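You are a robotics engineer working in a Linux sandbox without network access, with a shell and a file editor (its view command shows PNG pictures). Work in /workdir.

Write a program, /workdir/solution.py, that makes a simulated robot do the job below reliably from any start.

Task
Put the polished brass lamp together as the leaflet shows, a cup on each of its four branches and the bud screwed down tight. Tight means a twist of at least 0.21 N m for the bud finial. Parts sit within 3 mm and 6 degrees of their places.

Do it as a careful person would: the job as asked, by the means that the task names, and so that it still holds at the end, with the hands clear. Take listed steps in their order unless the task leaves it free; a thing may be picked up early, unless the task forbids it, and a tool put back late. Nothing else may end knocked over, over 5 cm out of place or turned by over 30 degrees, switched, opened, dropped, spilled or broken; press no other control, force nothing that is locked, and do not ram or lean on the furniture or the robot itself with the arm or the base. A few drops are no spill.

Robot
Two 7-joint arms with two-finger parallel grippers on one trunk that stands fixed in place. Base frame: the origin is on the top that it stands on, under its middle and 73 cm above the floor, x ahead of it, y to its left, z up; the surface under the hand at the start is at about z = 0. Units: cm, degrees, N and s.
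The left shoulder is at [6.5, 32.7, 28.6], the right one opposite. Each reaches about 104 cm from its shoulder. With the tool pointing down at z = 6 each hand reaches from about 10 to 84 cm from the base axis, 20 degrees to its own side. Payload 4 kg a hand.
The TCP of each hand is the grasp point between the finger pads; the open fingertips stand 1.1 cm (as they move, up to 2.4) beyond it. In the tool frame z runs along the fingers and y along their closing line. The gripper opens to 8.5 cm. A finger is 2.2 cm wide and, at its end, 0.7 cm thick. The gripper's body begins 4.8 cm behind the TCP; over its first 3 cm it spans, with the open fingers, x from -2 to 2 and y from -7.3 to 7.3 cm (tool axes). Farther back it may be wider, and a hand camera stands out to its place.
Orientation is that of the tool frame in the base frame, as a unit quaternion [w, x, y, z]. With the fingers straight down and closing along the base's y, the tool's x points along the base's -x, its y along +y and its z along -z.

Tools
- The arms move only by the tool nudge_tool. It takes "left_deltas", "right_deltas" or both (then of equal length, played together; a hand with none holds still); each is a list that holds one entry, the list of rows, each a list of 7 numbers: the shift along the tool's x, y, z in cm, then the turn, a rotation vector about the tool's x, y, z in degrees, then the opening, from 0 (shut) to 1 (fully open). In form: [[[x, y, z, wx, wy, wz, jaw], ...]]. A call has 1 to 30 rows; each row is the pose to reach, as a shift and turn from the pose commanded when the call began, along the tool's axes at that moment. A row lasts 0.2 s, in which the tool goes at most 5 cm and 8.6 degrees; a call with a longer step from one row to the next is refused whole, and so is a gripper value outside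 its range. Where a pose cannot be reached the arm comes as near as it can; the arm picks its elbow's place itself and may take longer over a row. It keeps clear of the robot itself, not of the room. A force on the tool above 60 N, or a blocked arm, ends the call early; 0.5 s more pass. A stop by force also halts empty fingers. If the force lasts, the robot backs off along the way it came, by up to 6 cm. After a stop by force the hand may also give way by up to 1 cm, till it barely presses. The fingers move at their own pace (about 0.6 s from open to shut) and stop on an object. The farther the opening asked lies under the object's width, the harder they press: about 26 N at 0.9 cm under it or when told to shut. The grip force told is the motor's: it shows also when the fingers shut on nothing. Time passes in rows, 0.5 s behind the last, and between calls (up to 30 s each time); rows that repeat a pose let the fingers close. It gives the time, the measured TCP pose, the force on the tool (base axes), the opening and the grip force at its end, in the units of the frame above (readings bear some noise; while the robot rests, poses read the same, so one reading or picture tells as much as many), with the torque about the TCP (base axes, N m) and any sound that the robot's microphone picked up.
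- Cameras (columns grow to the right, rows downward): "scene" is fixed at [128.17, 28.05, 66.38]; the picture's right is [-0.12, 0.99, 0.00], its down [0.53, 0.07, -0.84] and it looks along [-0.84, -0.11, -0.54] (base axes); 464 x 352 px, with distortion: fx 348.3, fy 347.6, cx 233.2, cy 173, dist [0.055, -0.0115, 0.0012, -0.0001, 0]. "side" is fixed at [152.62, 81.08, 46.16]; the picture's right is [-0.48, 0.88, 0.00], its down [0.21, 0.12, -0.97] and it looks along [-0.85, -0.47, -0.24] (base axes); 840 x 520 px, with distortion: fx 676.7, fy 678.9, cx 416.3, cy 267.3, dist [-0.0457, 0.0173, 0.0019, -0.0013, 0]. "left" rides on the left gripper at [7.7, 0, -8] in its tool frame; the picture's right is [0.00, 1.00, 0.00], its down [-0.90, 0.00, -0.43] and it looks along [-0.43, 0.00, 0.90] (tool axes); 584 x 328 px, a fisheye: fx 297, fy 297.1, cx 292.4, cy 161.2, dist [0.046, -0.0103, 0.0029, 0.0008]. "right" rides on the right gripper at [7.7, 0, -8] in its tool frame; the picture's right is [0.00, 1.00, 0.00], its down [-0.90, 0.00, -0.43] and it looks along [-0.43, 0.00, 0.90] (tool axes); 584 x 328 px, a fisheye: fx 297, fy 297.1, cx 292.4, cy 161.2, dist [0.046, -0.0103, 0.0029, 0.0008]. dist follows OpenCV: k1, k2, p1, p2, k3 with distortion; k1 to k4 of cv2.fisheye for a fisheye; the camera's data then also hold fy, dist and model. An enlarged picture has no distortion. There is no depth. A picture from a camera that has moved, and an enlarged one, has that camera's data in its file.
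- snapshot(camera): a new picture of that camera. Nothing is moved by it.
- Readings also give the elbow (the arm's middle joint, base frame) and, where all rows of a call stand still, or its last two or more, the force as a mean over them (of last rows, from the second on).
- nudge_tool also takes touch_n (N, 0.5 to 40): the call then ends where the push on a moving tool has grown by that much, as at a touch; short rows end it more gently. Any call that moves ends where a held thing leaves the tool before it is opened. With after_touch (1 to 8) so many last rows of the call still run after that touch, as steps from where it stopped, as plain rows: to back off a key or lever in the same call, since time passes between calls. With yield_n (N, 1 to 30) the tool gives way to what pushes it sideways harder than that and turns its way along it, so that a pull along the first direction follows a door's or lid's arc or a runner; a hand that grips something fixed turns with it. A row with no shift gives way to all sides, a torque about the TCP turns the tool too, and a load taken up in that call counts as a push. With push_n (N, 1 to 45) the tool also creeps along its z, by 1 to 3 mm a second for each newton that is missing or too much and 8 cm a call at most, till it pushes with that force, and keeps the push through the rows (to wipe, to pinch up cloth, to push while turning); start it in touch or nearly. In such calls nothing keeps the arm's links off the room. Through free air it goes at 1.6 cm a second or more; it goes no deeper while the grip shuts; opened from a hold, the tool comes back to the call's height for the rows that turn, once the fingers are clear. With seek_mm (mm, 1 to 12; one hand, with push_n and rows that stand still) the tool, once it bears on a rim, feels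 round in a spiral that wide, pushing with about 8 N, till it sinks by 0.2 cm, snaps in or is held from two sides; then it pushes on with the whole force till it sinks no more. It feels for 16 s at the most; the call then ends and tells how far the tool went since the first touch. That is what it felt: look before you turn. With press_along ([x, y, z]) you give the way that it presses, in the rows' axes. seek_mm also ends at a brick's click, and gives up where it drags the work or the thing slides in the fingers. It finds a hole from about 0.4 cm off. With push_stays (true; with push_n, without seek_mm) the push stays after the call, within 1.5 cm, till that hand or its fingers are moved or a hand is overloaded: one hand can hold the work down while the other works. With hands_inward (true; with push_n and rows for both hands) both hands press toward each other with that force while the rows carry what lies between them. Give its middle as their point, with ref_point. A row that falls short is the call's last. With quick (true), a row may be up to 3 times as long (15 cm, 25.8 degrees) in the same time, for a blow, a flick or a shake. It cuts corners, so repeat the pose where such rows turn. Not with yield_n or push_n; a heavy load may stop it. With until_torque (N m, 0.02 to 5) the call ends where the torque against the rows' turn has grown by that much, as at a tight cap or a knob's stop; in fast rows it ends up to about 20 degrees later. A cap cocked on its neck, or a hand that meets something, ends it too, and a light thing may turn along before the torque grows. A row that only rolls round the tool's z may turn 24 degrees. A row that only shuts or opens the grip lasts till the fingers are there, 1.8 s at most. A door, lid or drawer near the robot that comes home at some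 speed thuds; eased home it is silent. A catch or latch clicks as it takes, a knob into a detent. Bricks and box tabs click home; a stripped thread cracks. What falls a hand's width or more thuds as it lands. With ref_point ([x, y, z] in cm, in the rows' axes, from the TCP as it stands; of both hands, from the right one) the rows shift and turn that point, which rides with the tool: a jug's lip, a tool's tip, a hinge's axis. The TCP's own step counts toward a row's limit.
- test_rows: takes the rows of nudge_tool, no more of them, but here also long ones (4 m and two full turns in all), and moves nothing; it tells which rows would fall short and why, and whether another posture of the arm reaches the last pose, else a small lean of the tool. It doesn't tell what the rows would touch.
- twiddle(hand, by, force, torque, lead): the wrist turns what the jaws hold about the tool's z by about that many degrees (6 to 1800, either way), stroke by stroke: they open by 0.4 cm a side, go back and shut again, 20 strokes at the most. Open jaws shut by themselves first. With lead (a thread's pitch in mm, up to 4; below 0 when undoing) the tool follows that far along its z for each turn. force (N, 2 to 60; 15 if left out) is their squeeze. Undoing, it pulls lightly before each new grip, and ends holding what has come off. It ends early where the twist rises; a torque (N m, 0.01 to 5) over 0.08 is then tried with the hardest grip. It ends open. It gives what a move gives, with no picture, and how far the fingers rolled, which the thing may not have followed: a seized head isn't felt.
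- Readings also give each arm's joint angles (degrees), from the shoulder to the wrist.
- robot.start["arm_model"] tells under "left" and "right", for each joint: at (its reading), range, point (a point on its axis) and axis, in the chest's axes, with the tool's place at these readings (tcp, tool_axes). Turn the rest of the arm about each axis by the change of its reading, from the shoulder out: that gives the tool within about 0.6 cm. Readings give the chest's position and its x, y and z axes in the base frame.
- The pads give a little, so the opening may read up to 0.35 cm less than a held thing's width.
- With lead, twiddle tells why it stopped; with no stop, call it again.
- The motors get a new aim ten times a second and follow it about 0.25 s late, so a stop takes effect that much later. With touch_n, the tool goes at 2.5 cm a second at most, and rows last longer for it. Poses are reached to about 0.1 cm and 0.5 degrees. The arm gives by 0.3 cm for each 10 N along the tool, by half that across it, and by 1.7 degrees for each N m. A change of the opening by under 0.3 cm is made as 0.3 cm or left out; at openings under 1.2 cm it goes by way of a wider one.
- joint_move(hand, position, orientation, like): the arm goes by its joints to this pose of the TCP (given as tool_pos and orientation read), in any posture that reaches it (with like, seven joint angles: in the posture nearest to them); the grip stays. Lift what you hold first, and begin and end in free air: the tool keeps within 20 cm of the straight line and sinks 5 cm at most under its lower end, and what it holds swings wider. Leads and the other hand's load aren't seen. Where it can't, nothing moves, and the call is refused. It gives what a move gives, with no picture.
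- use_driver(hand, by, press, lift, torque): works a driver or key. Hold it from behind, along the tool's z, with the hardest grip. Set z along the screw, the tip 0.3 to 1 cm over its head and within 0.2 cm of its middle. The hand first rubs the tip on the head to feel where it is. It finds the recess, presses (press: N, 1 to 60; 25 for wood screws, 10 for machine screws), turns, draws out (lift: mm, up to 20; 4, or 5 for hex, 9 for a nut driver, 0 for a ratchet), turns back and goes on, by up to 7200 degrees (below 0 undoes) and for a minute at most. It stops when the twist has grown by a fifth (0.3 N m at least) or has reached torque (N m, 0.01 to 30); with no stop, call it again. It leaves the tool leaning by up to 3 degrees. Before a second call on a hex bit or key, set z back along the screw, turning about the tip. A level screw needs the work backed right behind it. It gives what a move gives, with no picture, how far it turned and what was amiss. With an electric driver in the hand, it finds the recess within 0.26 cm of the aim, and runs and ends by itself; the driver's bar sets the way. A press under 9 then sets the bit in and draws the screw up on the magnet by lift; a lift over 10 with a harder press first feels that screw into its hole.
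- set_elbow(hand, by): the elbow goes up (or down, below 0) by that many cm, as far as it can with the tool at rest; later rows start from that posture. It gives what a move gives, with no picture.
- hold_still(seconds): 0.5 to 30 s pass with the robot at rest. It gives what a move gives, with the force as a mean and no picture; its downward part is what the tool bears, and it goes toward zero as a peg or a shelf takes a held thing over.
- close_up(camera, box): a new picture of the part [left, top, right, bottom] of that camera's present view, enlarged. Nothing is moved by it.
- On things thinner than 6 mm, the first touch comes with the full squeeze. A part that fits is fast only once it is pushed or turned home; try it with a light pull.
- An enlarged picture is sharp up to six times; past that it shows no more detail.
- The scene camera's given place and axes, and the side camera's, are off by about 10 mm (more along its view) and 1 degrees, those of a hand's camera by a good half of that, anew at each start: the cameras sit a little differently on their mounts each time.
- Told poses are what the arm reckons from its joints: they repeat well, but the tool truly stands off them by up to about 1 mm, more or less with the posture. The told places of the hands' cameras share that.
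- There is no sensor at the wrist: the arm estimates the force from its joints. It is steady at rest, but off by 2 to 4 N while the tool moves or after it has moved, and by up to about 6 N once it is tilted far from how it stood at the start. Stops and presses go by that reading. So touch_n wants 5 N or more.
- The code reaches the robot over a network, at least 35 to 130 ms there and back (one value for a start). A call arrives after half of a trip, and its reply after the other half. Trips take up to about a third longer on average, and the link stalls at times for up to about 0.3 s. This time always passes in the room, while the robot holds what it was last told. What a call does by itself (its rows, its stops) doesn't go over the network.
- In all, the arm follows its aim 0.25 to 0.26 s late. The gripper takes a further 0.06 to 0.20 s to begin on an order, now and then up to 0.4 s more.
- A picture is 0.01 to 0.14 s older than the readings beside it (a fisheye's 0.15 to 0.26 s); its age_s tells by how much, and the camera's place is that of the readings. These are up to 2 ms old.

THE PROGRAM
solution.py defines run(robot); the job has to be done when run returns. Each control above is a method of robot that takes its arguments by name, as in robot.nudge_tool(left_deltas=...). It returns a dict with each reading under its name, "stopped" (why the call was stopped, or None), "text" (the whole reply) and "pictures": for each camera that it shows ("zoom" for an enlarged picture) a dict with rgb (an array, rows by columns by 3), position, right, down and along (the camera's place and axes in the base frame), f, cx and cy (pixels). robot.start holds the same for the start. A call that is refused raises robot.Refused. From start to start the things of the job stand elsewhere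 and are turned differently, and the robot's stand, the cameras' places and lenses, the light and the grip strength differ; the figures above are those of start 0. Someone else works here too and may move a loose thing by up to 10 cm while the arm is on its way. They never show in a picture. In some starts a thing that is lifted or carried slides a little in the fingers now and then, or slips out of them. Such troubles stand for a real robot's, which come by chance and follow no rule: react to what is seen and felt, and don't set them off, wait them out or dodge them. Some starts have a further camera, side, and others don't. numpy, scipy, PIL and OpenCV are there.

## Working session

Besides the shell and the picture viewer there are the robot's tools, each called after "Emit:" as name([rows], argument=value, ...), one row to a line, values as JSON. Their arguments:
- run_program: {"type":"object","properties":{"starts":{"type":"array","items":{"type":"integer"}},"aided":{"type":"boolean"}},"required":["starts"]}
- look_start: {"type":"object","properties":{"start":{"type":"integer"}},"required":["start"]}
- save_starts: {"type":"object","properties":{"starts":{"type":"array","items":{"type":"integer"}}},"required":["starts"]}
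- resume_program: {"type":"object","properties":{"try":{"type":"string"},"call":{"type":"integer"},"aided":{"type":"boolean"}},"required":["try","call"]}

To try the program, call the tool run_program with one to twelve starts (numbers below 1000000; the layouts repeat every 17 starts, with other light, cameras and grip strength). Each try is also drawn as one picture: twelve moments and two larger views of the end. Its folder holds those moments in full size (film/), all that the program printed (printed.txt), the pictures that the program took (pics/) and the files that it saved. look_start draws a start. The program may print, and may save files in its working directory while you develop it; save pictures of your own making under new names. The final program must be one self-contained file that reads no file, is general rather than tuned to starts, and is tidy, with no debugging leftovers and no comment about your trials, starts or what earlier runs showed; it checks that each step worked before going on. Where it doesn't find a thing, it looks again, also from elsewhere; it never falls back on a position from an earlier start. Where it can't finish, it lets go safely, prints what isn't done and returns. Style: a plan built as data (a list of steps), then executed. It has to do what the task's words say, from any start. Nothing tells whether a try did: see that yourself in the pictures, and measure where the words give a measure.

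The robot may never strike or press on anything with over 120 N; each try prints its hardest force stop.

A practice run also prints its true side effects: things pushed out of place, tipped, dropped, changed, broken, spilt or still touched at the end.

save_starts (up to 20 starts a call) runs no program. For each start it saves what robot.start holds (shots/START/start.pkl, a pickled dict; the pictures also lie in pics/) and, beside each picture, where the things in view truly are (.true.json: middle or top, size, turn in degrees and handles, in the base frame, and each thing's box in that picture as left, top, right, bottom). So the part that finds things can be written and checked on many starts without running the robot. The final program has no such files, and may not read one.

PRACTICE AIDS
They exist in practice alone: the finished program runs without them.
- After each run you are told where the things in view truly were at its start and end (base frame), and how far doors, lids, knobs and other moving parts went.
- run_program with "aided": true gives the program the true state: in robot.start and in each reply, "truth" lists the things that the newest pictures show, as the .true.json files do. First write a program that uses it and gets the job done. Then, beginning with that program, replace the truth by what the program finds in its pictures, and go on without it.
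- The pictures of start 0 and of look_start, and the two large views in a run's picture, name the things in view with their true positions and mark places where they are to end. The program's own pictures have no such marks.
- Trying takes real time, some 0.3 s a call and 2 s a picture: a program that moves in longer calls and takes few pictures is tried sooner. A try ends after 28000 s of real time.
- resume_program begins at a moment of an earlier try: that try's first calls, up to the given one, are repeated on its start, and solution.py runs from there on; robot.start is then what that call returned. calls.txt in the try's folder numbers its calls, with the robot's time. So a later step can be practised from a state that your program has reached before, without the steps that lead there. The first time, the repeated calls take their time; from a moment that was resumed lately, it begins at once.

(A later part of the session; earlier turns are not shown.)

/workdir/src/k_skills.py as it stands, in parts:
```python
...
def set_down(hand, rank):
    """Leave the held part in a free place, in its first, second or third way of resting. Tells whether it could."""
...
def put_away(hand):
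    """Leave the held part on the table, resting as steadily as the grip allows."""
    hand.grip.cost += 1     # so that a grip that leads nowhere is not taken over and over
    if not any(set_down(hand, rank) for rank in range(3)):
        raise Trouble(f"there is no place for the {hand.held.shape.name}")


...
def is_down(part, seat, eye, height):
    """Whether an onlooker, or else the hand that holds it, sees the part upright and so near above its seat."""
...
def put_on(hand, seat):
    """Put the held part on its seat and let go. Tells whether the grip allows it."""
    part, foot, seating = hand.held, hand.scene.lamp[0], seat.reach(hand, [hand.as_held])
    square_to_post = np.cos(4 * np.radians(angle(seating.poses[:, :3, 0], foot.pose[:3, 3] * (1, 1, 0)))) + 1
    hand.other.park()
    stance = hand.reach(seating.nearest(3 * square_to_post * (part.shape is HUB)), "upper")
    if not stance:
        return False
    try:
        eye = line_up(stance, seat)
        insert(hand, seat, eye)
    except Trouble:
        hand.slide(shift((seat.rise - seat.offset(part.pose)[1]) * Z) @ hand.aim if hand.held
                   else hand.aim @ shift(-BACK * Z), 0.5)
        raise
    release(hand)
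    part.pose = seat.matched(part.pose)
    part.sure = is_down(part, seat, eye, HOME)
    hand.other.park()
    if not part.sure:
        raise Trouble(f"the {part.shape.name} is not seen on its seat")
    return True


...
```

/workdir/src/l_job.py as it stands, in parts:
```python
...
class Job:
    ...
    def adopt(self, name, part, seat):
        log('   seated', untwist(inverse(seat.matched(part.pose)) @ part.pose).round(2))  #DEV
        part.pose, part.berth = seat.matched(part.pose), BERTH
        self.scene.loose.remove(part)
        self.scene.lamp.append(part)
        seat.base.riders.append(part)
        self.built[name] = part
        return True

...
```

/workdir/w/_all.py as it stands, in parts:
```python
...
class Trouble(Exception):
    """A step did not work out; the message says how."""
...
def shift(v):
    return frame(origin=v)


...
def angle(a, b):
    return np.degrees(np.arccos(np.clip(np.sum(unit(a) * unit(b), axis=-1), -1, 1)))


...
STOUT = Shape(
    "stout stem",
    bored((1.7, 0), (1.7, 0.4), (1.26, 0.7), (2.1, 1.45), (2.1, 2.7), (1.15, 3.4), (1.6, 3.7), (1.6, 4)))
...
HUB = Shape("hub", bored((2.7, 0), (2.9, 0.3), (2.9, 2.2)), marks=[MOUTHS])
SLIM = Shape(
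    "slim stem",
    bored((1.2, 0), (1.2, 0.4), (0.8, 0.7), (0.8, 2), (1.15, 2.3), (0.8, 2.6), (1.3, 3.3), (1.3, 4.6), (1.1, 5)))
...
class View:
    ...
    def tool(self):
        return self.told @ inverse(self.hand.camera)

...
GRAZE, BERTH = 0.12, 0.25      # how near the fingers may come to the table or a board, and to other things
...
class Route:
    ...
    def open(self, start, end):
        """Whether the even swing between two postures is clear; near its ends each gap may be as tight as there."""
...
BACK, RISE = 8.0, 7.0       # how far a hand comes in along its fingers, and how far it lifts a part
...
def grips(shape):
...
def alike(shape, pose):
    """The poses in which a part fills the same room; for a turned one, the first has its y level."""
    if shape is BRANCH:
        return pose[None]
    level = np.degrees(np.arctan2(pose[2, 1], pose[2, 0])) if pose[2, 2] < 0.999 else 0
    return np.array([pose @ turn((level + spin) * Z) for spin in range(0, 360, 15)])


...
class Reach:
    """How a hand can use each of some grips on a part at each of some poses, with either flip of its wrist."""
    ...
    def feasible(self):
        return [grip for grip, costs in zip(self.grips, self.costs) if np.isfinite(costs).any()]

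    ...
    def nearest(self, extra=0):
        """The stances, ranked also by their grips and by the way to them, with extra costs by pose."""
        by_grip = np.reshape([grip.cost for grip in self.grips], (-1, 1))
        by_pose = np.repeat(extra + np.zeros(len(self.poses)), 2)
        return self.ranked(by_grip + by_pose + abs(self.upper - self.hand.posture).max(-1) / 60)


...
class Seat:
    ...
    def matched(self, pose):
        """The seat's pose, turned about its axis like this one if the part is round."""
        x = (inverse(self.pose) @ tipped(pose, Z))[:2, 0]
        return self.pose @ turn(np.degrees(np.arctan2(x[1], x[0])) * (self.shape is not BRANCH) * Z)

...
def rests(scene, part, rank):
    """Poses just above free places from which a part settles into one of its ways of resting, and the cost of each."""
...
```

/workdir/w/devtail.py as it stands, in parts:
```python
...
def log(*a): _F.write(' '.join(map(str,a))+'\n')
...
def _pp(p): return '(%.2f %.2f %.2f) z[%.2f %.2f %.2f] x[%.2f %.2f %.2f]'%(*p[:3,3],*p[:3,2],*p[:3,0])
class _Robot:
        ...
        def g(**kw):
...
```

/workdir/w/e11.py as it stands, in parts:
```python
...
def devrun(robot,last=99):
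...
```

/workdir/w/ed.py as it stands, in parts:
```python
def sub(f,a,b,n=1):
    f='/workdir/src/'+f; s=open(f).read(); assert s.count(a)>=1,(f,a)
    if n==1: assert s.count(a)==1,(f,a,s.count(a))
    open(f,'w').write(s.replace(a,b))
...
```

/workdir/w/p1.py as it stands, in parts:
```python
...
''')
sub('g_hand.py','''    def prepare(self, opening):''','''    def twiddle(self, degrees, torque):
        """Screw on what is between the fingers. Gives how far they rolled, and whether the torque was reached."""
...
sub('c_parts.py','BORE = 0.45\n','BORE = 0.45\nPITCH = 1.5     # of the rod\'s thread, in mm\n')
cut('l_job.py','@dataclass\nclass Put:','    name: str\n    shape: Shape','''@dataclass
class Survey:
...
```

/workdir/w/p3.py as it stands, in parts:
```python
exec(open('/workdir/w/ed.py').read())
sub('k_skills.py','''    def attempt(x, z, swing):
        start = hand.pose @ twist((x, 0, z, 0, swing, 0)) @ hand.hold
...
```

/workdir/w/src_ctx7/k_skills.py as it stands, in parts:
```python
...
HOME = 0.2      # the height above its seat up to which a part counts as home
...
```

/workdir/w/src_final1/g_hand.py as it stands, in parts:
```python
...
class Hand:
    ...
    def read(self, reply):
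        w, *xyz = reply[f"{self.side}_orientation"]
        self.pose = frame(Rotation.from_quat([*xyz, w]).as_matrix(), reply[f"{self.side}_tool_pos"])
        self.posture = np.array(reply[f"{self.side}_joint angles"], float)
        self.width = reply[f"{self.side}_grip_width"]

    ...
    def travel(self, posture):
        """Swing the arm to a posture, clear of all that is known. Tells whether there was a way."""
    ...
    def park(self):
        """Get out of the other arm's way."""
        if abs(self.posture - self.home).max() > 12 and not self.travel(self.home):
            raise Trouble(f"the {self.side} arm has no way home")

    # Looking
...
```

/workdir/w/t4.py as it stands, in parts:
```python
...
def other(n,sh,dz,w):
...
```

```bash
cd /workdir; cat > w/p9.py <<'EOF'
exec(open('w/ed.py').read())
f='g_hand.py'
sub(f,'''        """Get out of the other arm's way."""
        if abs(self.posture - self.home).max() > 12 and not self.travel(self.home):
            raise Trouble(f"the {self.side} arm has no way home")
''','''        """Get out of the other arm's way, if need be after that arm has gone home itself."""
        for hand in (self, self.other, self):
            if (abs(hand.posture - hand.home).max() < 12 or hand.travel(hand.home)) and hand is self:
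                return
        raise Trouble(f"the {self.side} arm has no way home")
''')
f='k_skills.py'
sub(f,'''    part.pose = seat.matched(part.pose)
    part.sure = is_down(part, seat, eye, HOME)
    hand.other.park()
    if not part.sure:
        raise Trouble(f"the {part.shape.name} is not seen on its seat")
    return True
''','''    part.pose, part.sure = seat.matched(part.pose), False
    if not is_down(part, seat, eye, HOME):
        raise Trouble(f"the {part.shape.name} is not seen on its seat")
    hand.other.park()
    return True
''')
f='l_job.py'
sub(f,'part.pose, part.berth = seat.matched(part.pose), BERTH','part.pose, part.berth, part.sure = seat.matched(part.pose), BERTH, True')
EOF
python w/p9.py; cat w/e11.py > w/e16.py; cat >> w/e16.py <<'EOF'
# test: parts are stood on their heads first
_take=take; _DONE=set()
def take(stance,part):
    _take(stance,part); hand=stance.hand; sc=hand.scene
    if TAG[0] in _DONE or part.shape not in (STOUT,HUB,SLIM): return
    _DONE.add(TAG[0])
    if not set_down(hand,1): return
    G=[g for g in grips(part.shape) if angle(g.tool[:3,2],-Z)>110]; opts=[]
    for h in (hand,hand.other):
        T=Reach(h,alike(part.shape,part.pose),G,RISE,part); ok=Reach(h,rests(sc,part,2)[0][:288],T.feasible(),RISE).feasible()
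        opts+=list(islice((s for s in T.nearest() if s.grip in ok),1))
    if opts:
        s=min(opts,key=lambda s:s.cost); _take(s,part); set_down(s.hand,2) or put_away(s.hand)
    log('DROP',part.shape.name,_pp(part.pose)); part.pose=shift(part.middle*(1,1,0)+(2,1,0)); part.sure=False
    raise Trouble('stood on its head')
def run(robot): devrun(robot,8)
EOF
w/build.sh w/e16.py
```

```text
2507 solution.py
```

Emit:
run_program(starts=[102,103,105,108])

```text
start 102: the program ran to its end; ended at 1938 s after 1249 calls; force stops 0; side effects: none; picture: runs/033_start102/film.png
truly, at the start (base frame, cm): lamp foot middle [32.4, 10.4, 10.1], turned -60.0 degrees; stout lamp stem middle [40.2, 36.6, 2.8], turned -137.0 degrees; branch hub middle [46.6, 26.8, 1.9], turned 115.0 degrees; slim lamp stem middle [54.7, 24.0, 3.3], turned 35.0 degrees; crown dish middle [51.6, 43.2, 2.0], turned 41.0 degrees; lamp branch middle [4.6, -12.8, 2.7], turned -136.0 degrees; lamp branch middle [17.9, -22.5, 1.2], turned -157.0 degrees; lamp branch middle [18.4, -12.0, 2.7], turned -77.0 degrees; lamp branch middle [25.7, -7.9, 1.3], turned 125.0 degrees; wick cup middle [53.3, 31.4, 2.2], turned 41.0 degrees; wick cup middle [59.3, 36.6, 2.2], turned 41.0 degrees; wick cup middle [61.8, 20.1, 1.4], turned -133.0 degrees; wick cup middle [67.1, 32.7, 2.2], turned 55.0 degrees; bud finial middle [48.8, 35.5, 2.0], turned 77.0 degrees; brass lamp leaflet middle [36.9, 57.4, 13.3], turned 47.0 degrees; lamp parts board middle [52.0, 32.1, 0.4], turned 41.0 degrees
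truly, at the end (base frame, cm): lamp foot middle [32.4, 10.4, 10.1], turned -60.0 degrees; stout lamp stem middle [45.2, -6.1, 2.0], turned 157.0 degrees; branch hub middle [46.6, 26.8, 1.9], turned 115.0 degrees; slim lamp stem middle [54.7, 24.0, 3.3], turned 35.0 degrees; crown dish middle [51.6, 43.2, 2.0], turned 41.0 degrees; lamp branch middle [4.6, -12.8, 2.7], turned -136.0 degrees; lamp branch middle [17.9, -22.5, 1.2], turned -157.0 degrees; lamp branch middle [18.4, -12.0, 2.7], turned -77.0 degrees; lamp branch middle [25.7, -7.9, 1.3], turned 125.0 degrees; wick cup middle [53.3, 31.4, 2.2], turned 41.0 degrees; wick cup middle [59.3, 36.6, 2.2], turned 41.0 degrees; wick cup middle [61.8, 20.1, 1.4], turned -133.0 degrees; wick cup middle [67.1, 32.7, 2.2], turned 55.0 degrees; bud finial middle [48.8, 35.5, 2.0], turned 77.0 degrees; brass lamp leaflet middle [36.9, 57.4, 13.3], turned 47.0 degrees

start 103: the program ran to its end; ended at 2331 s after 1440 calls; force stops 0; side effects: bl branch is still touched; picture: runs/033_start103/film.png
truly, at the start (base frame, cm): lamp foot middle [25.2, 3.5, 10.1], turned -175.0 degrees; stout lamp stem middle [40.3, -18.4, 2.8], turned -92.0 degrees; branch hub middle [28.8, -17.3, 1.9], turned -76.0 degrees; slim lamp stem middle [36.2, -25.9, 3.3], turned 31.0 degrees; crown dish middle [38.8, -34.3, 2.0], turned -92.0 degrees; lamp branch middle [15.1, 42.1, 1.1], turned -16.0 degrees; lamp branch middle [33.4, 41.4, 1.2], turned 162.0 degrees; lamp branch middle [16.9, 16.0, 1.2], turned 39.0 degrees; lamp branch middle [32.6, 17.9, 2.7], turned -94.0 degrees; wick cup middle [29.2, -25.3, 2.2], turned -54.0 degrees; wick cup middle [28.8, -35.5, 2.2], turned -92.0 degrees; wick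 cup middle [14.1, -28.9, 1.7], turned -90.0 degrees; wick cup middle [20.8, -35.3, 2.2], turned -92.0 degrees; bud finial middle [42.6, -27.4, 2.0], turned -88.0 degrees; brass lamp leaflet middle [57.6, -21.9, 13.3], turned -93.0 degrees; lamp parts board middle [30.5, -27.1, 0.4], turned -92.0 degrees
truly, at the end (base frame, cm): lamp foot middle [25.2, 3.5, 10.1], turned -175.0 degrees; stout lamp stem middle [25.2, 3.5, 7.4], turned 113.0 degrees; branch hub middle [25.3, 3.5, 10.5], turned -11.0 degrees; slim lamp stem middle [36.2, -25.9, 3.3], turned 31.0 degrees; crown dish middle [38.8, -34.3, 2.0], turned -92.0 degrees; lamp branch middle [15.1, 42.1, 1.1], turned -16.0 degrees; lamp branch middle [33.4, 41.4, 1.2], turned 162.0 degrees; lamp branch middle [16.9, 16.0, 1.2], turned 39.0 degrees; lamp branch middle [37.2, 32.1, 38.7], turned 135.0 degrees; wick cup middle [29.2, -25.3, 2.2], turned -54.0 degrees; wick cup middle [28.8, -35.5, 2.2], turned -92.0 degrees; wick cup middle [14.1, -28.9, 1.7], turned -90.0 degrees; wick cup middle [20.8, -35.3, 2.2], turned -92.0 degrees; bud finial middle [42.6, -27.4, 2.0], turned -88.0 degrees; branch board middle [25.0, 29.0, 1.3], turned -180.0 degrees

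start 105: the program ran to its end; ended at 1038 s after 579 calls; force stops 0; side effects: none; picture: runs/033_start105/film.png
truly, at the start (base frame, cm): lamp foot middle [31.8, 14.2, 10.1], turned -89.0 degrees; stout lamp stem middle [38.2, 37.3, 2.8], turned -111.0 degrees; branch hub middle [43.1, 28.5, 1.9], turned 50.0 degrees; slim lamp stem middle [57.0, 17.8, 3.3], turned 82.0 degrees; crown dish middle [53.6, 45.5, 2.0], turned 138.0 degrees; lamp branch middle [9.8, -20.5, 2.1], turned -143.0 degrees; lamp branch middle [17.0, -22.5, 1.2], turned 7.0 degrees; lamp branch middle [14.1, 4.0, 0.7], turned -38.0 degrees; lamp branch middle [30.2, -10.3, 1.2], turned 25.0 degrees; wick cup middle [54.1, 31.5, 2.2], turned 45.0 degrees; wick cup middle [61.4, 38.7, 2.2], turned -108.0 degrees; wick cup middle [58.7, 25.2, 2.2], turned -172.0 degrees; wick cup middle [65.4, 31.5, 2.2], turned 45.0 degrees; bud finial middle [46.3, 35.7, 3.4], turned 45.0 degrees; brass lamp leaflet middle [33.5, 55.7, 13.3], turned 46.0 degrees; branch board middle [19.5, -11.6, 1.3], turned -45.0 degrees
truly, at the end (base frame, cm): lamp foot middle [31.7, 14.1, 10.1], turned -89.0 degrees; stout lamp stem middle [31.7, 14.2, 7.4], turned 38.0 degrees; branch hub middle [31.7, 14.1, 10.5], turned 74.0 degrees; slim lamp stem middle [31.8, 14.1, 14.1], turned 38.0 degrees; crown dish middle [53.6, 45.5, 2.0], turned 138.0 degrees; lamp branch middle [26.2, 15.6, 12.3], turned 164.0 degrees; lamp branch middle [33.3, 19.7, 12.3], turned 74.0 degrees; lamp branch middle [37.3, 12.5, 12.3], turned -16.0 degrees; lamp branch middle [30.2, 8.5, 12.3], turned -106.0 degrees; wick cup middle [54.1, 31.5, 2.2], turned 45.0 degrees; wick cup middle [61.4, 38.7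, 2.2], turned -108.0 degrees; wick cup middle [58.7, 25.2, 2.2], turned -172.0 degrees; wick cup middle [65.4, 31.5, 2.2], turned 45.0 degrees; bud finial middle [46.3, 35.7, 3.4], turned 45.0 degrees; brass lamp leaflet middle [33.5, 55.7, 13.3], turned 46.0 degrees

start 108: the program ran to its end; ended at 1768 s after 1028 calls; force stops 0; side effects: bl branch is still touched; picture: runs/033_start108/film.png
truly, at the start (base frame, cm): lamp foot middle [19.8, 4.9, 10.1], turned 175.0 degrees; stout lamp stem middle [41.7, -19.1, 2.8], turned 6.0 degrees; branch hub middle [28.5, -16.9, 1.9], turned -28.0 degrees; slim lamp stem middle [17.6, -17.4, 3.3], turned 158.0 degrees; crown dish middle [37.2, -36.3, 2.0], turned -84.0 degrees; lamp branch middle [33.9, 37.3, 2.1], turned -60.0 degrees; lamp branch middle [21.9, 35.0, 1.5], turned 176.0 degrees; lamp branch middle [18.5, 23.8, 1.5], turned 144.0 degrees; lamp branch middle [26.8, 45.2, 1.1], turned 150.0 degrees; wick cup middle [28.3, -26.9, 2.2], turned -88.0 degrees; wick cup middle [28.5, -34.9, 2.2], turned -88.0 degrees; wick cup middle [20.3, -27.2, 2.2], turned -88.0 degrees; wick cup middle [20.6, -35.2, 2.2], turned -88.0 degrees; bud finial middle [36.8, -24.2, 3.4], turned -88.0 degrees; brass lamp leaflet middle [57.2, -24.9, 13.3], turned -88.0 degrees; lamp parts board middle [29.8, -26.4, 0.4], turned -88.0 degrees
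truly, at the end (base frame, cm): lamp foot middle [19.9, 5.0, 10.1], turned 175.0 degrees; stout lamp stem middle [19.9, 5.1, 7.4], turned -53.0 degrees; branch hub middle [19.9, 5.1, 10.5], turned 150.0 degrees; slim lamp stem middle [17.6, -17.4, 3.3], turned 158.0 degrees; crown dish middle [37.2, -36.3, 2.0], turned -84.0 degrees; lamp branch middle [24.3, 0.5, 27.2], turned -45.0 degrees; lamp branch middle [21.9, 35.0, 1.5], turned 176.0 degrees; lamp branch middle [18.5, 23.8, 1.5], turned 144.0 degrees; lamp branch middle [26.8, 45.2, 1.1], turned 150.0 degrees; wick cup middle [28.3, -26.9, 2.2], turned -88.0 degrees; wick cup middle [28.5, -34.9, 2.2], turned -88.0 degrees; wick cup middle [20.3, -27.2, 2.2], turned -88.0 degrees; wick cup middle [20.6, -35.2, 2.2], turned -88.0 degrees; bud finial middle [36.8, -24.2, 3.4], turned -88.0 degrees; branch board middle [25.0, 29.0, 1.3], turned 180.0 degrees; lamp parts board middle [29.8, -26.4, 0.4], turned -88.0 degrees
```

```bash
cd /workdir; for r in 102 103 105 108; do echo == $r; grep -a "DROP\|TROUBLE\|Traceback\|DONE\|Error\|   take\|STEP" runs/033_start$r/trace.txt | cut -c1-130 | uniq -c | head -22; done
```

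```text
== 102
      1 STEP foot
      1 STEP stout stem
      1    take left (40.06 36.66 0.80) z[-0.00 -0.00 1.00] x[1.00 0.00 0.00] lean 60 w 4.25 cost 2.3 tool [-0.43 -0.75 -0.5 ]
      1 DROP stout stem (45.01 -5.98 4.08) z[-0.00 0.00 -1.00] x[0.97 0.26 -0.00]
      1 TROUBLE stood on its head
      1    take right (45.02 -5.98 0.00) z[-0.00 -0.00 1.00] x[1.00 0.00 0.00] lean 60 w 4.25 cost 1.5 tool [-0.61  0.61 -0.5 ]
     14 TROUBLE the stout stem did not find its way in
      1 TROUBLE the stout stem has turned in the fingers
      3 TROUBLE the stout stem did not find its way in
      1 Traceback (most recent call last):
      1     step=job.left_to_do()[0]; TAG[0]=step.name; log('STEP',step.name); job.do(step); _save()
== 103
      1 STEP foot
      1 STEP stout stem
      1    take right (40.32 -18.35 0.80) z[-0.00 -0.00 1.00] x[1.00 0.00 0.00] lean 60 w 4.25 cost 2.1 tool [ 0.22 -0.84 -0.5 ]
      1 DROP stout stem (47.94 11.96 4.02) z[0.00 0.00 -1.00] x[1.00 0.00 0.00]
      1 TROUBLE stood on its head
      1    take left (47.98 11.99 0.00) z[-0.00 -0.00 1.00] x[1.00 0.00 0.00] lean 60 w 4.25 cost 2.0 tool [-0.43 -0.75 -0.5 ]
      1 TROUBLE the stout stem has left the fingers
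      1    take left (40.99 8.13 0.00) z[0.00 0.00 1.00] x[1.00 0.00 -0.00] lean 60 w 4.25 cost 2.1 tool [-0.61 -0.61 -0.5 ]
      1 STEP hub
      1    take left (28.83 -17.26 0.80) z[0.00 0.00 1.00] x[0.97 0.25 -0.00] lean 50 w 5.8 cost 3.6 tool [-0.67 -0.38 -0.64]
      1 DROP hub (48.05 12.07 2.01) z[-0.02 -0.04 -1.00] x[-0.00 -1.00 0.04]
      1 TROUBLE stood on its head
      1    take left (47.95 11.96 0.00) z[-0.00 0.00 1.00] x[0.77 0.64 -0.00] lean 40 w 5.8 cost 3.8 tool [ 0.06  0.64 -0.77]
      1 TROUBLE the hub has shifted
      1    take right (47.99 11.93 0.00) z[-0.00 -0.00 1.00] x[0.67 0.74 0.00] lean 50 w 5.8 cost 3.9 tool [ 0.68 -0.35 -0.64]
      1 TROUBLE the hub did not go home
      1 STEP branch 1
      1    take left (32.87 21.81 2.61) z[-0.01 -0.20 0.98] x[-0.06 -0.98 -0.20] lean 20 w 0.7 cost 4.1 tool [ 0.03  0.53 -0.85]
      9 TROUBLE the branch did not find its way in
      1 TROUBLE the branch or the lamp has shifted
      1    take left (50.03 11.17 2.24) z[0.05 0.20 0.98] x[0.25 0.95 -0.20] lean 10 w 0.7 cost 5.1 tool [-0.09 -0.36 -0.93]
      6 TROUBLE the branch did not find its way in
== 105
      1 STEP foot
      1 STEP stout stem
      1    take left (38.21 37.42 0.80) z[-0.00 0.00 1.00] x[1.00 0.00 0.00] lean 60 w 4.25 cost 2.2 tool [-0.43 -0.75 -0.5 ]
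      1 DROP stout stem (45.03 0.03 3.98) z[0.00 0.00 -1.00] x[0.26 -0.97 -0.00]
      1 TROUBLE stood on its head
      1    take right (44.99 0.09 0.00) z[0.00 0.00 1.00] x[1.00 0.00 -0.00] lean 60 w 4.25 cost 1.5 tool [-0.61  0.61 -0.5 ]
      1 TROUBLE the stout stem is not where it was
      1    take right (42.06 -8.88 0.00) z[0.00 0.00 1.00] x[1.00 0.00 -0.00] lean 60 w 4.25 cost 1.7 tool [-0.61  0.61 -0.5 ]
      1 STEP hub
      1    take right (43.12 28.59 0.80) z[-0.00 -0.00 1.00] x[0.65 0.76 0.00] lean 40 w 5.8 cost 3.6 tool [-0.36  0.53 -0.77]
      1 DROP hub (45.56 -0.45 2.94) z[-0.50 0.87 0.05] x[0.74 0.45 -0.50]
      1 TROUBLE stood on its head
      1    take right (45.53 -0.46 2.89) z[-0.52 0.86 0.01] x[-0.44 -0.26 -0.86] lean 75 w 5.8 cost 2.5 tool [ 0.13 -0.21 -0.97]
      1 STEP branch 1
      1    take left (12.94 -18.19 2.56) z[-0.25 -0.19 0.95] x[-0.76 -0.57 -0.32] lean 20 w 0.7 cost 9.6 tool [-0.02 -0.01 -1.  ]
      1    take right (45.96 3.43 2.04) z[0.10 -0.19 0.98] x[0.50 -0.84 -0.21] lean 20 w 0.7 cost 6.6 tool [-0.26  0.46 -0.85]
      1 STEP branch 2
      1    take left (26.40 -11.16 1.22) z[0.42 -0.91 0.00] x[0.91 0.42 -0.01] lean 90 w 1.02 cost 11.1 tool [-0.01 -0.01 -1.  ]
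      1 STEP branch 3
      1    take right (11.62 7.06 0.45) z[-0.62 -0.79 0.01] x[0.79 -0.61 0.06] lean 90 w 1.02 cost 11.8 tool [ 0.04 -0.05 -1.  ]
      1 STEP branch 4
      1    take left (13.10 -22.11 1.21) z[0.11 -0.99 0.01] x[0.99 0.11 0.00] lean 90 w 1.02 cost 12.3 tool [ 0.   -0.01 -1.  ]
== 108
      1 STEP foot
      1 STEP stout stem
      1    take left (41.63 -18.93 0.80) z[-0.00 -0.00 1.00] x[1.00 0.00 0.00] lean 60 w 4.25 cost 3.1 tool [-0.22 -0.84 -0.5 ]
      1 DROP stout stem (47.99 8.97 4.01) z[0.00 0.00 -1.00] x[0.71 -0.71 -0.00]
      1 TROUBLE stood on its head
      1    take left (47.99 9.02 4.02) z[0.01 0.01 -1.00] x[-1.00 -0.00 -0.01] lean 120 w 4.25 cost 38.7 tool [-0.52 -0.69 -0.51]
      1    take left (47.98 8.99 4.00) z[-0.00 -0.00 -1.00] x[-1.00 -0.00 0.00] lean 120 w 4.25 cost 39.4 tool [ 0.37  0.78 -0.5 ]
      1    take left (49.09 10.51 1.98) z[-0.48 -0.88 -0.00] x[-0.76 0.41 0.50] lean 75 w 4.25 cost 3.6 tool [ 0.13  0.23 -0.97]
      1 STEP hub
      1    take left (28.43 -16.99 0.80) z[0.00 0.00 1.00] x[0.47 0.88 -0.00] lean 40 w 5.8 cost 3.8 tool [-0.55 -0.34 -0.77]
      1 DROP hub (48.02 9.08 2.04) z[-0.03 -0.03 -1.00] x[-0.87 -0.50 0.04]
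      1 TROUBLE stood on its head
      1    take left (47.97 9.03 0.00) z[-0.00 -0.00 1.00] x[0.87 0.50 0.00] lean 40 w 5.8 cost 3.8 tool [-0.32 -0.56 -0.77]
      1 TROUBLE the hub is not seen in the fingers
      1    take right (48.04 9.02 -0.26) z[-0.00 -0.00 1.00] x[0.96 0.29 0.00] lean 50 w 5.8 cost 4.6 tool [ 0.56 -0.52 -0.64]
      1 TROUBLE the hub is not seen on its seat
      1 STEP branch 1
      1    take left (31.91 40.67 2.59) z[0.16 -0.28 0.95] x[0.48 -0.82 -0.32] lean 20 w 0.7 cost 2.2 tool [-0.31  0.54 -0.78]
      8 TROUBLE the branch did not find its way in
      1 TROUBLE the branch or the lamp has shifted
      1    take left (45.20 9.23 2.00) z[0.13 0.15 0.98] x[0.70 0.69 -0.20] lean 20 w 0.7 cost 4.8 tool [-0.36 -0.38 -0.85]
      1 TROUBLE the branch has turned in the fingers
```

```bash
cd /workdir; ls src w | head -150; wc -l src/*.py
```

```text
src:
a_base.py
b_shapes.py
c_parts.py
d_vision.py
e_room.py
explib.py
f_arm.py
g_hand.py
h_find.py
i_survey.py
j_plan.py
k_skills.py
l_job.py

w:
_all.py
ba.py
ba5.pkl
build.sh
cal11.pkl
cal22.pkl
cal22_old.pkl
dev.py
devtail.py
e1.py
e10.py
e11.py
e12.py
e13.py
e14.py
e15.py
e16.py
e2.py
e3.py
e4.py
e5.py
e6.py
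e7.py
e8.py
e9.py
ed.py
fk.pkl
m.png
m2.png
mont.py
mount4.pkl
mount4b.pkl
mount4c.pkl
mount8.pkl
o1.txt
o2.txt
p1.py
p2.py
p3.py
p9.py
parts0.pkl
parts1.pkl
parts10.pkl
parts13.pkl
parts14.pkl
parts2.pkl
parts3.pkl
parts4.pkl
parts5.pkl
parts7.pkl
parts8.pkl
parts9.pkl
resume.sh
sides0.png
sides1.png
sides2.png
smoke.py
src_ctx5
src_ctx6
src_ctx7
src_ctx8
src_ctx9
src_final1
st.py
t1.py
t10.py
t11.py
t12.py
t13.py
t14.py
t15.py
t16.py
t17.py
t18.py
t19.py
t2.py
t20.py
t21.py
t22.py
t23.py
t24.py
t25.py
t26.py
t27.py
t3.py
t30.py
t31.py
t32.py
t33.py
t34.py
t4.py
t40.py
t41.py
t42.py
t43.py
t44.py
t45.py
t46.py
t47.py
t48.py
t49.py
t5.py
t50.py
t51.py
t52.py
t6.py
t60.py
t61.py
t62.py
t63.py
t64.py
t65.py
t66.py
t67.py
t68.py
t69.py
t7.py
t70.py
t71.py
t72.py
t73.py
t74.py
t75.py
t76.py
t77.py
t78.py
t8.py
t80.py
t81.py
t82.py
t83.py
t84.py
t85.py
t9.py
    93 src/a_base.py
   183 src/b_shapes.py
    74 src/c_parts.py
   198 src/d_vision.py
   161 src/e_room.py
    78 src/explib.py
   171 src/f_arm.py
   223 src/g_hand.py
   213 src/h_find.py
   215 src/i_survey.py
   305 src/j_plan.py
   342 src/k_skills.py
   229 src/l_job.py
  2485 total
```

```bash
cd /workdir; cat src/a_base.py src/b_shapes.py src/c_parts.py
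```

```text
"""Put the branched brass lamp together, in the order of its leaflet.

The parts are found by fitting their shapes to the pictures of the hand cameras. Each is gripped in a way that
also suits its seat (if need be after standing it up or passing it to the other hand), measured in the fingers,
lowered by touch, and looked at again before the next step begins. Units: cm, degrees, N.
"""
from contextlib import suppress
from copy import copy
from dataclasses import dataclass, field, replace
from functools import cache, lru_cache
from itertools import islice, product

import cv2
import numpy as np
from scipy.optimize import least_squares, linear_sum_assignment
from scipy.sparse.csgraph import dijkstra
from scipy.spatial.distance import cdist
from scipy.spatial.transform import Rotation

X, Y, Z = np.eye(3)


class Trouble(Exception):
    """A step did not work out; the message says how."""


# ---------------------------------------------------------------------------------------------------- poses

def unit(v):
    v = np.asarray(v, float)
    return v / np.maximum(np.linalg.norm(v, axis=-1, keepdims=True), 1e-9)


def frame(axes=np.eye(3), origin=(0, 0, 0)):
    pose = np.eye(4)
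    pose[:3, :3], pose[:3, 3] = axes, origin
    return pose


def shift(v):
    return frame(origin=v)


def turn(vector):
    """The pose that turns by a rotation vector."""
    return frame(cv2.Rodrigues(np.radians(np.asarray(vector, float)))[0])


def twist(x):
    """The pose of a shift and a rotation vector."""
    return shift(x[:3]) @ turn(x[3:6])


def untwist(pose):
    return np.r_[pose[:3, 3], Rotation.from_matrix(pose[:3, :3]).as_rotvec(degrees=True)]


def inverse(pose):
    return frame(pose[:3, :3].T, -pose[:3, :3].T @ pose[:3, 3])


def apply(pose, points):
    return np.asarray(points, float) @ pose[:3, :3].T + pose[:3, 3]


def angle(a, b):
    return np.degrees(np.arccos(np.clip(np.sum(unit(a) * unit(b), axis=-1), -1, 1)))


def apart(a, b):
    """The distance and the angle between two poses."""
    x = untwist(inverse(a) @ b)
    return np.linalg.norm(x[:3]), np.linalg.norm(x[3:])


def close(a, b, distance, degrees):
    return bool(np.all(np.less_equal(apart(a, b), (distance, degrees))))


def tipped(pose, axis, about=(0, 0, 0)):
    """The pose turned the shortest way, about a point of its own, till its z runs along the axis."""
    pivot = apply(pose, about)
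    vector = unit(np.cross(pose[:3, 2], axis)) * angle(pose[:3, 2], axis)
    return shift(pivot) @ turn(vector) @ shift(-pivot) @ pose


def between(a, b, step, degrees):
    """Poses on the straight way from a (left out) to b."""
    x = untwist(inverse(a) @ b)
    count = int(max(np.linalg.norm(x[:3]) / step, np.linalg.norm(x[3:]) / degrees)) + 1
    return [a @ twist(x * k / count) for k in range(1, count + 1)]


# --------------------------------------------------------------------------------------------------- shapes

class Outline:
    """A counter-clockwise polygon with a table of the signed distances to it."""

    def __init__(self, corners):
        self.corners = np.array(corners, float)
        self.sides = np.roll(self.corners, -1, axis=0) - self.corners
        self.normals = unit(self.sides[:, ::-1] * (1, -1))
        size = np.ptp(self.corners, axis=0)
        self.cell = float(np.clip(size.max() / 400, 0.02, 0.1))
        self.low = self.corners.min(0) - 3
        filled = np.zeros(((size[::-1] + 6) / self.cell).astype(int), np.uint8)
        cv2.fillPoly(filled, [np.int32((self.corners - self.low) / self.cell * 16)], 1, shift=4)
        self.table = (cv2.distanceTransform(1 - filled, cv2.DIST_L2, 5)
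                      - cv2.distanceTransform(filled, cv2.DIST_L2, 5) + 0.5) * self.cell

    def distance(self, a, b):
        a, b = (a - self.low[0]) / self.cell + 0.5, (b - self.low[1]) / self.cell + 0.5
        i, j = np.clip(a, 0, self.table.shape[1] - 1), np.clip(b, 0, self.table.shape[0] - 1)
        return self.table[j.astype(int), i.astype(int)] + np.maximum(abs(a - i), abs(b - j)) * self.cell

    def walk(self, step):
        """Evenly spaced points of the rim, and the side that each lies on."""
        counts = np.ceil(np.linalg.norm(self.sides, axis=1) / step).astype(int)
        side = np.repeat(np.arange(len(counts)), counts)
        share = np.concatenate([(np.arange(n) + 0.5) / n for n in counts])
        return self.corners[side] + share[:, None] * self.sides[side], side


class Piece:
    """A simple solid. Its creases are rows of a point, the tangent and the normals of the two faces."""

    def place(self, pose, skin, creases, brass):
        self.pose, self.back, self.brass = pose, inverse(pose), brass
        self.skin, self.creases = apply(pose, skin), creases
        self.middle = (skin.min(0) + skin.max(0)) / 2
        self.radius = np.linalg.norm(skin - self.middle, axis=1).max() + 0.2

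    def moved(self, pose):
        twin = copy(self)
        twin.place(pose @ self.pose, apply(self.back, self.skin), self.creases, self.brass)
        return twin

    def distance(self, points):
        return self.own_distance(apply(self.back, points))

    def contours(self, eye):
        return np.zeros((0, 4, 3))

    def edges(self, eye):
        """Edges that face the eye: point, tangent, outward direction, and whether the solid ends there."""
        eye = apply(self.back, eye)
        facing = np.einsum("nkj,nj->nk", self.creases[:, 2:], eye - self.creases[:, 0]) > 0
        contours = self.contours(eye)
        rows = np.concatenate([self.creases[facing.any(1)], contours])
        rim = np.r_[~facing.all(1)[facing.any(1)], np.ones(len(contours), bool)]
        axes = self.pose[:3, :3].T
        return apply(self.pose, rows[:, 0]), rows[:, 1] @ axes, unit(rows[:, 2] + rows[:, 3]) @ axes, rim

    def hides(self, points, eye, margin):
        """Which of the points lie behind this piece as seen from the eye."""
        points, eye = apply(self.back, points), apply(self.back, eye)
        rays = unit(eye - points)
        nearest = np.sum((self.middle - points) * rays, axis=1)
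        half = np.sqrt(np.maximum(self.radius ** 2 - np.sum((self.middle - points) ** 2, axis=1) + nearest ** 2, 0))
        first, last = np.maximum(nearest - half, 0.1), np.minimum(nearest + half, np.linalg.norm(eye - points, axis=1))
        hidden = last > first
        reach = first[hidden, None] + (last - first)[hidden, None] * np.linspace(0, 1, 32) ** 1.3
        probes = points[hidden, None] + reach[..., None] * rays[hidden, None]
        hidden[hidden] = self.own_distance(probes).min(1) < margin
        return hidden


class Lathe(Piece):
    """A turned solid about z; its profile is a list of (radius, height) from the bottom outward and up."""

    def __init__(self, profile, pose=np.eye(4), step=0.22, brass=True):
        self.profile = Outline(profile)
        self.section = Outline([(r or -2, z) for r, z in profile])
        self.line, self.side = self.profile.walk(step)
        on_face = self.line[:, 0] > 0
        self.line, self.side = self.line[on_face], self.side[on_face]
        normals, creases = self.profile.normals, []
        for (r, z), before, after in zip(profile, np.roll(normals, 1, axis=0), normals):
            if r > 0 and before @ after < 0.8:
                out = self.spokes(r, step)
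                creases.append(np.stack([r * out + z * Z, np.cross(Z, out), before[0] * out + before[1] * Z,
                                         after[0] * out + after[1] * Z], axis=1))
        skin = np.concatenate([r * self.spokes(r, step) + z * Z for r, z in [*self.line, *profile]])
        self.place(pose, skin, np.concatenate(creases), brass)

    @staticmethod
    def spokes(radius, step):
        a = np.linspace(0, 2 * np.pi, max(12, int(2 * np.pi * radius / step)), endpoint=False)
        return np.c_[np.cos(a), np.sin(a), 0 * a]

    def own_distance(self, p):
        return self.section.distance(np.hypot(p[..., 0], p[..., 1]), p[..., 2])

    def contours(self, eye):
        (r, z), (nr, nz) = self.line.T, self.profile.normals[self.side].T
        with np.errstate(divide="ignore", invalid="ignore"):
            cosine = (nr * r - nz * (eye[2] - z)) / (nr * np.hypot(eye[0], eye[1]))
        keep = np.tile(np.flatnonzero((abs(cosine) < 0.98) & (nr > 0)), 2)
        a = np.arctan2(eye[1], eye[0]) + np.arccos(cosine[keep]) * np.repeat([1, -1], len(keep) // 2)
        out = np.c_[np.cos(a), np.sin(a), 0 * a]
        r, z, nr, nz = (v[keep, None] for v in (r, z, nr, nz))
        return np.stack([r * out + z * Z, nr * Z - nz * out, nr * out + nz * Z, nr * out + nz * Z], axis=1)


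class Prism(Piece):
    """A counter-clockwise polygon in x and z, drawn out evenly to both sides along y."""

    def __init__(self, corners, thickness, pose=np.eye(4), step=0.22, brass=True):
        self.section, self.half = Outline(corners), thickness / 2
        line, side = self.section.walk(step)
        rim, along, out, corner, normal = (np.insert(v, 1, 0, axis=1) for v in (
            line, unit(self.section.sides[side]), self.section.normals[side], self.section.corners,
            self.section.normals))
        creases = [np.stack([rim + s * self.half * Y, along, out, 0 * out + s * Y], axis=1) for s in (1, -1)]
        depths = np.linspace(-self.half, self.half, int(thickness / step) + 2)
        sharp = np.sum(normal * np.roll(normal, 1, axis=0), axis=1) < 0.6
        creases += [np.stack([corner + y * Y, 0 * corner + Y, normal, np.roll(normal, 1, axis=0)], axis=1)[sharp]
                    for y in depths[1:-1]]
        grid = np.array(list(product(np.arange(corner[:, 0].min(), corner[:, 0].max(), step), [0],
                                     np.arange(corner[:, 2].min(), corner[:, 2].max(), step))))
        face = grid[self.section.distance(grid[:, 0], grid[:, 2]) < 0]
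        skin = [np.r_[rim, corner] + y * Y for y in depths] + [face + self.half * Y, face - self.half * Y]
        self.place(pose, np.concatenate(skin), np.concatenate(creases), brass)

    def own_distance(self, p):
        return np.maximum(self.section.distance(p[..., 0], p[..., 2]), abs(p[..., 1]) - self.half)


def block(low, high, **options):
    (x0, y0, z0), (x1, y1, z1) = low, high
    return Prism([(x0, z0), (x1, z0), (x1, z1), (x0, z1)], y1 - y0, shift((y0 + y1) / 2 * Y), **options)


class Marks:
    """Straight edges that can be seen from one side only."""

    def __init__(self, segments, side, count=5):
        starts, ends = np.array(segments, float).transpose(1, 0, 2)[:, :, None]
        self.points = (starts + (ends - starts) * np.linspace(0.15, 0.85, count)[:, None]).reshape(-1, 3)
        self.tangents, self.middle = np.repeat(unit(ends - starts)[:, 0], count, axis=0), self.points.mean(0)
        self.side, self.brass = side, False

    def edges(self, eye):
        seen = (eye - self.points) @ self.side > 0
        return self.points[seen], self.tangents[seen], np.tile(self.side, (seen.sum(), 1)), ~seen[seen]


class Shape:
    """A rigid thing made of pieces, with marks on it such as the rims of sockets."""

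    def __init__(self, name, *pieces, marks=()):
        self.name, self.pieces, self.marks = name, pieces, marks
        self.skin = np.concatenate([piece.skin for piece in pieces])
        self.corners = np.array(list(product(*zip(self.skin.min(0), self.skin.max(0)))))
        self.middle = self.corners.mean(0)
        self.radius = np.linalg.norm(self.skin - self.middle, axis=1).max()
        self.height = self.skin[:, 2].max()

    def distance(self, points):
        return np.min([piece.distance(points) for piece in self.pieces], axis=0)

    def hides(self, points, eye, margin):
        return np.any([piece.hides(points, eye, margin) for piece in self.pieces], axis=0)

    def edges(self, eye):
        """Visible edges: point, tangent, outward direction, and whether brass ends there."""
        found = []
        for piece in [*self.pieces, *self.marks]:
            points, tangents, out, rim = piece.edges(eye)
            found.append((points, tangents, out, rim & piece.brass))
        points, tangents, out, rim = map(np.concatenate, zip(*found))
        lifted = points + 2 * max(piece.section.cell for piece in self.pieces) * out
        seen = (self.distance(lifted) > 0) & ~self.hides(lifted, eye, 0)
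        return points[seen], tangents[seen], out[seen], rim[seen]


# ---------------------------------------------------------------------------------------------------- parts

BORE = 0.45
PITCH = 1.5     # of the rod's thread, in mm
PIN = np.array([7.3, 0, 2.4])       # where a cup sits, from the top of the branch's tenon


def bored(*outside):
    return Lathe([(BORE, 0), *outside, (BORE, outside[-1][1])])


FOOT = Shape(
    "foot",
    Lathe([(0, 0), (6.78, 0), (6.77, 0.7), (6.11, 1.05), (6.08, 1.37), (4.98, 2.4), (2.4, 3.28), (1.44, 4.35),
           (1.87, 4.8), (1.9, 5.4), (0, 5.4)], step=0.35),
    Lathe([(0, 5.4), (0.395, 5.4), (0.395, 20.02), (0.3, 20.2), (0, 20.2)], step=0.3, brass=False))
STOUT = Shape(
    "stout stem",
    bored((1.7, 0), (1.7, 0.4), (1.26, 0.7), (2.1, 1.45), (2.1, 2.7), (1.15, 3.4), (1.6, 3.7), (1.6, 4)))
SOCKETS = [turn(90 * k * Z) @ shift((1.9, 0, 2.2)) for k in range(4)]
MOUTH = np.array([(0.525, 0.425, 0), (-0.525, 0.425, 0), (-0.525, -0.425, 0), (0.525, -0.425, 0)])
MOUTHS = Marks([apply(socket, MOUTH[[k - 1, k]]) for socket, k in product(SOCKETS, range(4))], Z)
HUB = Shape("hub", bored((2.7, 0), (2.9, 0.3), (2.9, 2.2)), marks=[MOUTHS])
SLIM = Shape(
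    "slim stem",
    bored((1.2, 0), (1.2, 0.4), (0.8, 0.7), (0.8, 2), (1.15, 2.3), (0.8, 2.6), (1.3, 3.3), (1.3, 4.6), (1.1, 5)))
DISH = Shape("dish", bored((1.6, 0), (3.1, 0.25), (4.3, 1.28), (3.1, 0.5), (1.1, 0.3), (1.1, 2.4)))
BUD = Shape(
    "bud",
    Lathe([(0, 0), (1.1, 0), (1.1, 0.3), (1.5, 0.6), (1.5, 1.8), (0.8, 2.3), (1.15, 3.1), (0.62, 4.1), (0.13, 5.2),
           (0, 5.2)]))
CUP = Shape(
    "cup",
    Lathe([(0, 0), (1.2, 0), (1.2, 0.2), (0.66, 0.5), (0.66, 1.2), (2.1, 1.8), (2.2, 2.8), (2, 2.8), (1.9, 2),
           (0.38, 1.4), (0, 1.4)]),
    Lathe([(0, 1.4), (0.36, 1.4), (0.12, 2.7), (0, 2.7)], brass=False))
BRANCH = Shape(
    "branch",
    Prism([(-0.36, -1.7), (0.36, -1.7), (0.51, -1.52), (0.51, 0), (-0.51, 0), (-0.51, -1.52)], 0.8),
    Prism([(-0.46, 0), (0.47, 0), (0.54, 0.66), (1.03, 1.26), (1.92, 1.42), (2.85, 0.81), (3.77, -0.21), (5.02, -0.77),
           (6.45, -0.53), (7.42, 0.54), (7.65, 2.05), (6.94, 2.05), (6.76, 0.84), (6.11, 0.13), (5.14, 0), (4.22, 0.44),
           (3.6, 1.15), (4.38, 1.93), (4.55, 3.26), (3.23, 2.99), (2.58, 1.95), (2.11, 2.25), (0.61, 2.02),
           (-0.29, 1.04)], 0.7),
    Lathe([(0, 1.9), (0.42, 1.9), (0.89, 2.19), (0.89, 2.4), (0.28, 2.4), (0.28, 3.18), (0.17, 3.4), (0, 3.4)],
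          shift(PIN[0] * X)))
KIT = [STOUT, HUB, SLIM, DISH, BUD, *[BRANCH] * 4, *[CUP] * 4]
LYING = {STOUT: 90, HUB: 90, SLIM: 88, DISH: 25, BUD: 106, CUP: 62}      # the tilt of a part that has fallen over

# The pale sides of the open fingers' pads, in the tool's frame.
PADS = Marks([np.multiply(segment, (1, side, 1)) for side in (1, -1) for segment in (
    [(1.1, 4.43, -2.65), (1.1, 4.43, 0.65)], [(1.1, 4.95, -2.65), (1.1, 4.95, 0.65)],
    [(1.1, 4.43, -2.65), (1.1, 4.95, -2.65)], [(1, 4.43, 0.92), (1, 4.95, 0.92)])], X, 8)
PAD_MIDDLES = np.array([(1.1, 4.7, -1), (1.1, -4.7, -1)])


def fingertip(width):
    """How far the fingertips stand beyond the TCP; they swing forward as they close."""
    return np.sqrt(5.715 ** 2 - (width / 2 - 0.49) ** 2) - 3.25


@lru_cache(maxsize=24)
def fingers(width):
    """Both fingers with their links and the palm between them, in the tool's frame."""
    y, tip = width / 2, fingertip(width)
    knuckle = (5.7 + 0.141 * width, -5.5 - 0.36 * width)
    pad = [(y, tip), (y, tip - 3.8), (y + 1.3, tip - 3.8), (y + 1.3, tip - 1.1), (y + 1.15, tip - 0.65),
           (y + 0.7, tip - 0.65), (y + 0.7, tip)]
    links = [(y + 0.1, tip - 3.8), (y + 0.1, tip - 4.9), (0.7, -8.4), (knuckle[0] - 1, knuckle[1] - 0.8), knuckle,
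             (y + 2.75, tip - 4.4), (y + 1.3, tip - 3.5)]
    pieces = Prism(pad, 2.2, step=0.6, brass=False), Prism(links, 3.2, step=0.6, brass=False)
    palm = block((-1, -2.4, -9), (1, 2.4, -4.9), step=0.6, brass=False)
    return Shape("fingers", palm, *(piece.moved(turn(side * Z)) for side in (90, -90) for piece in pieces))
```

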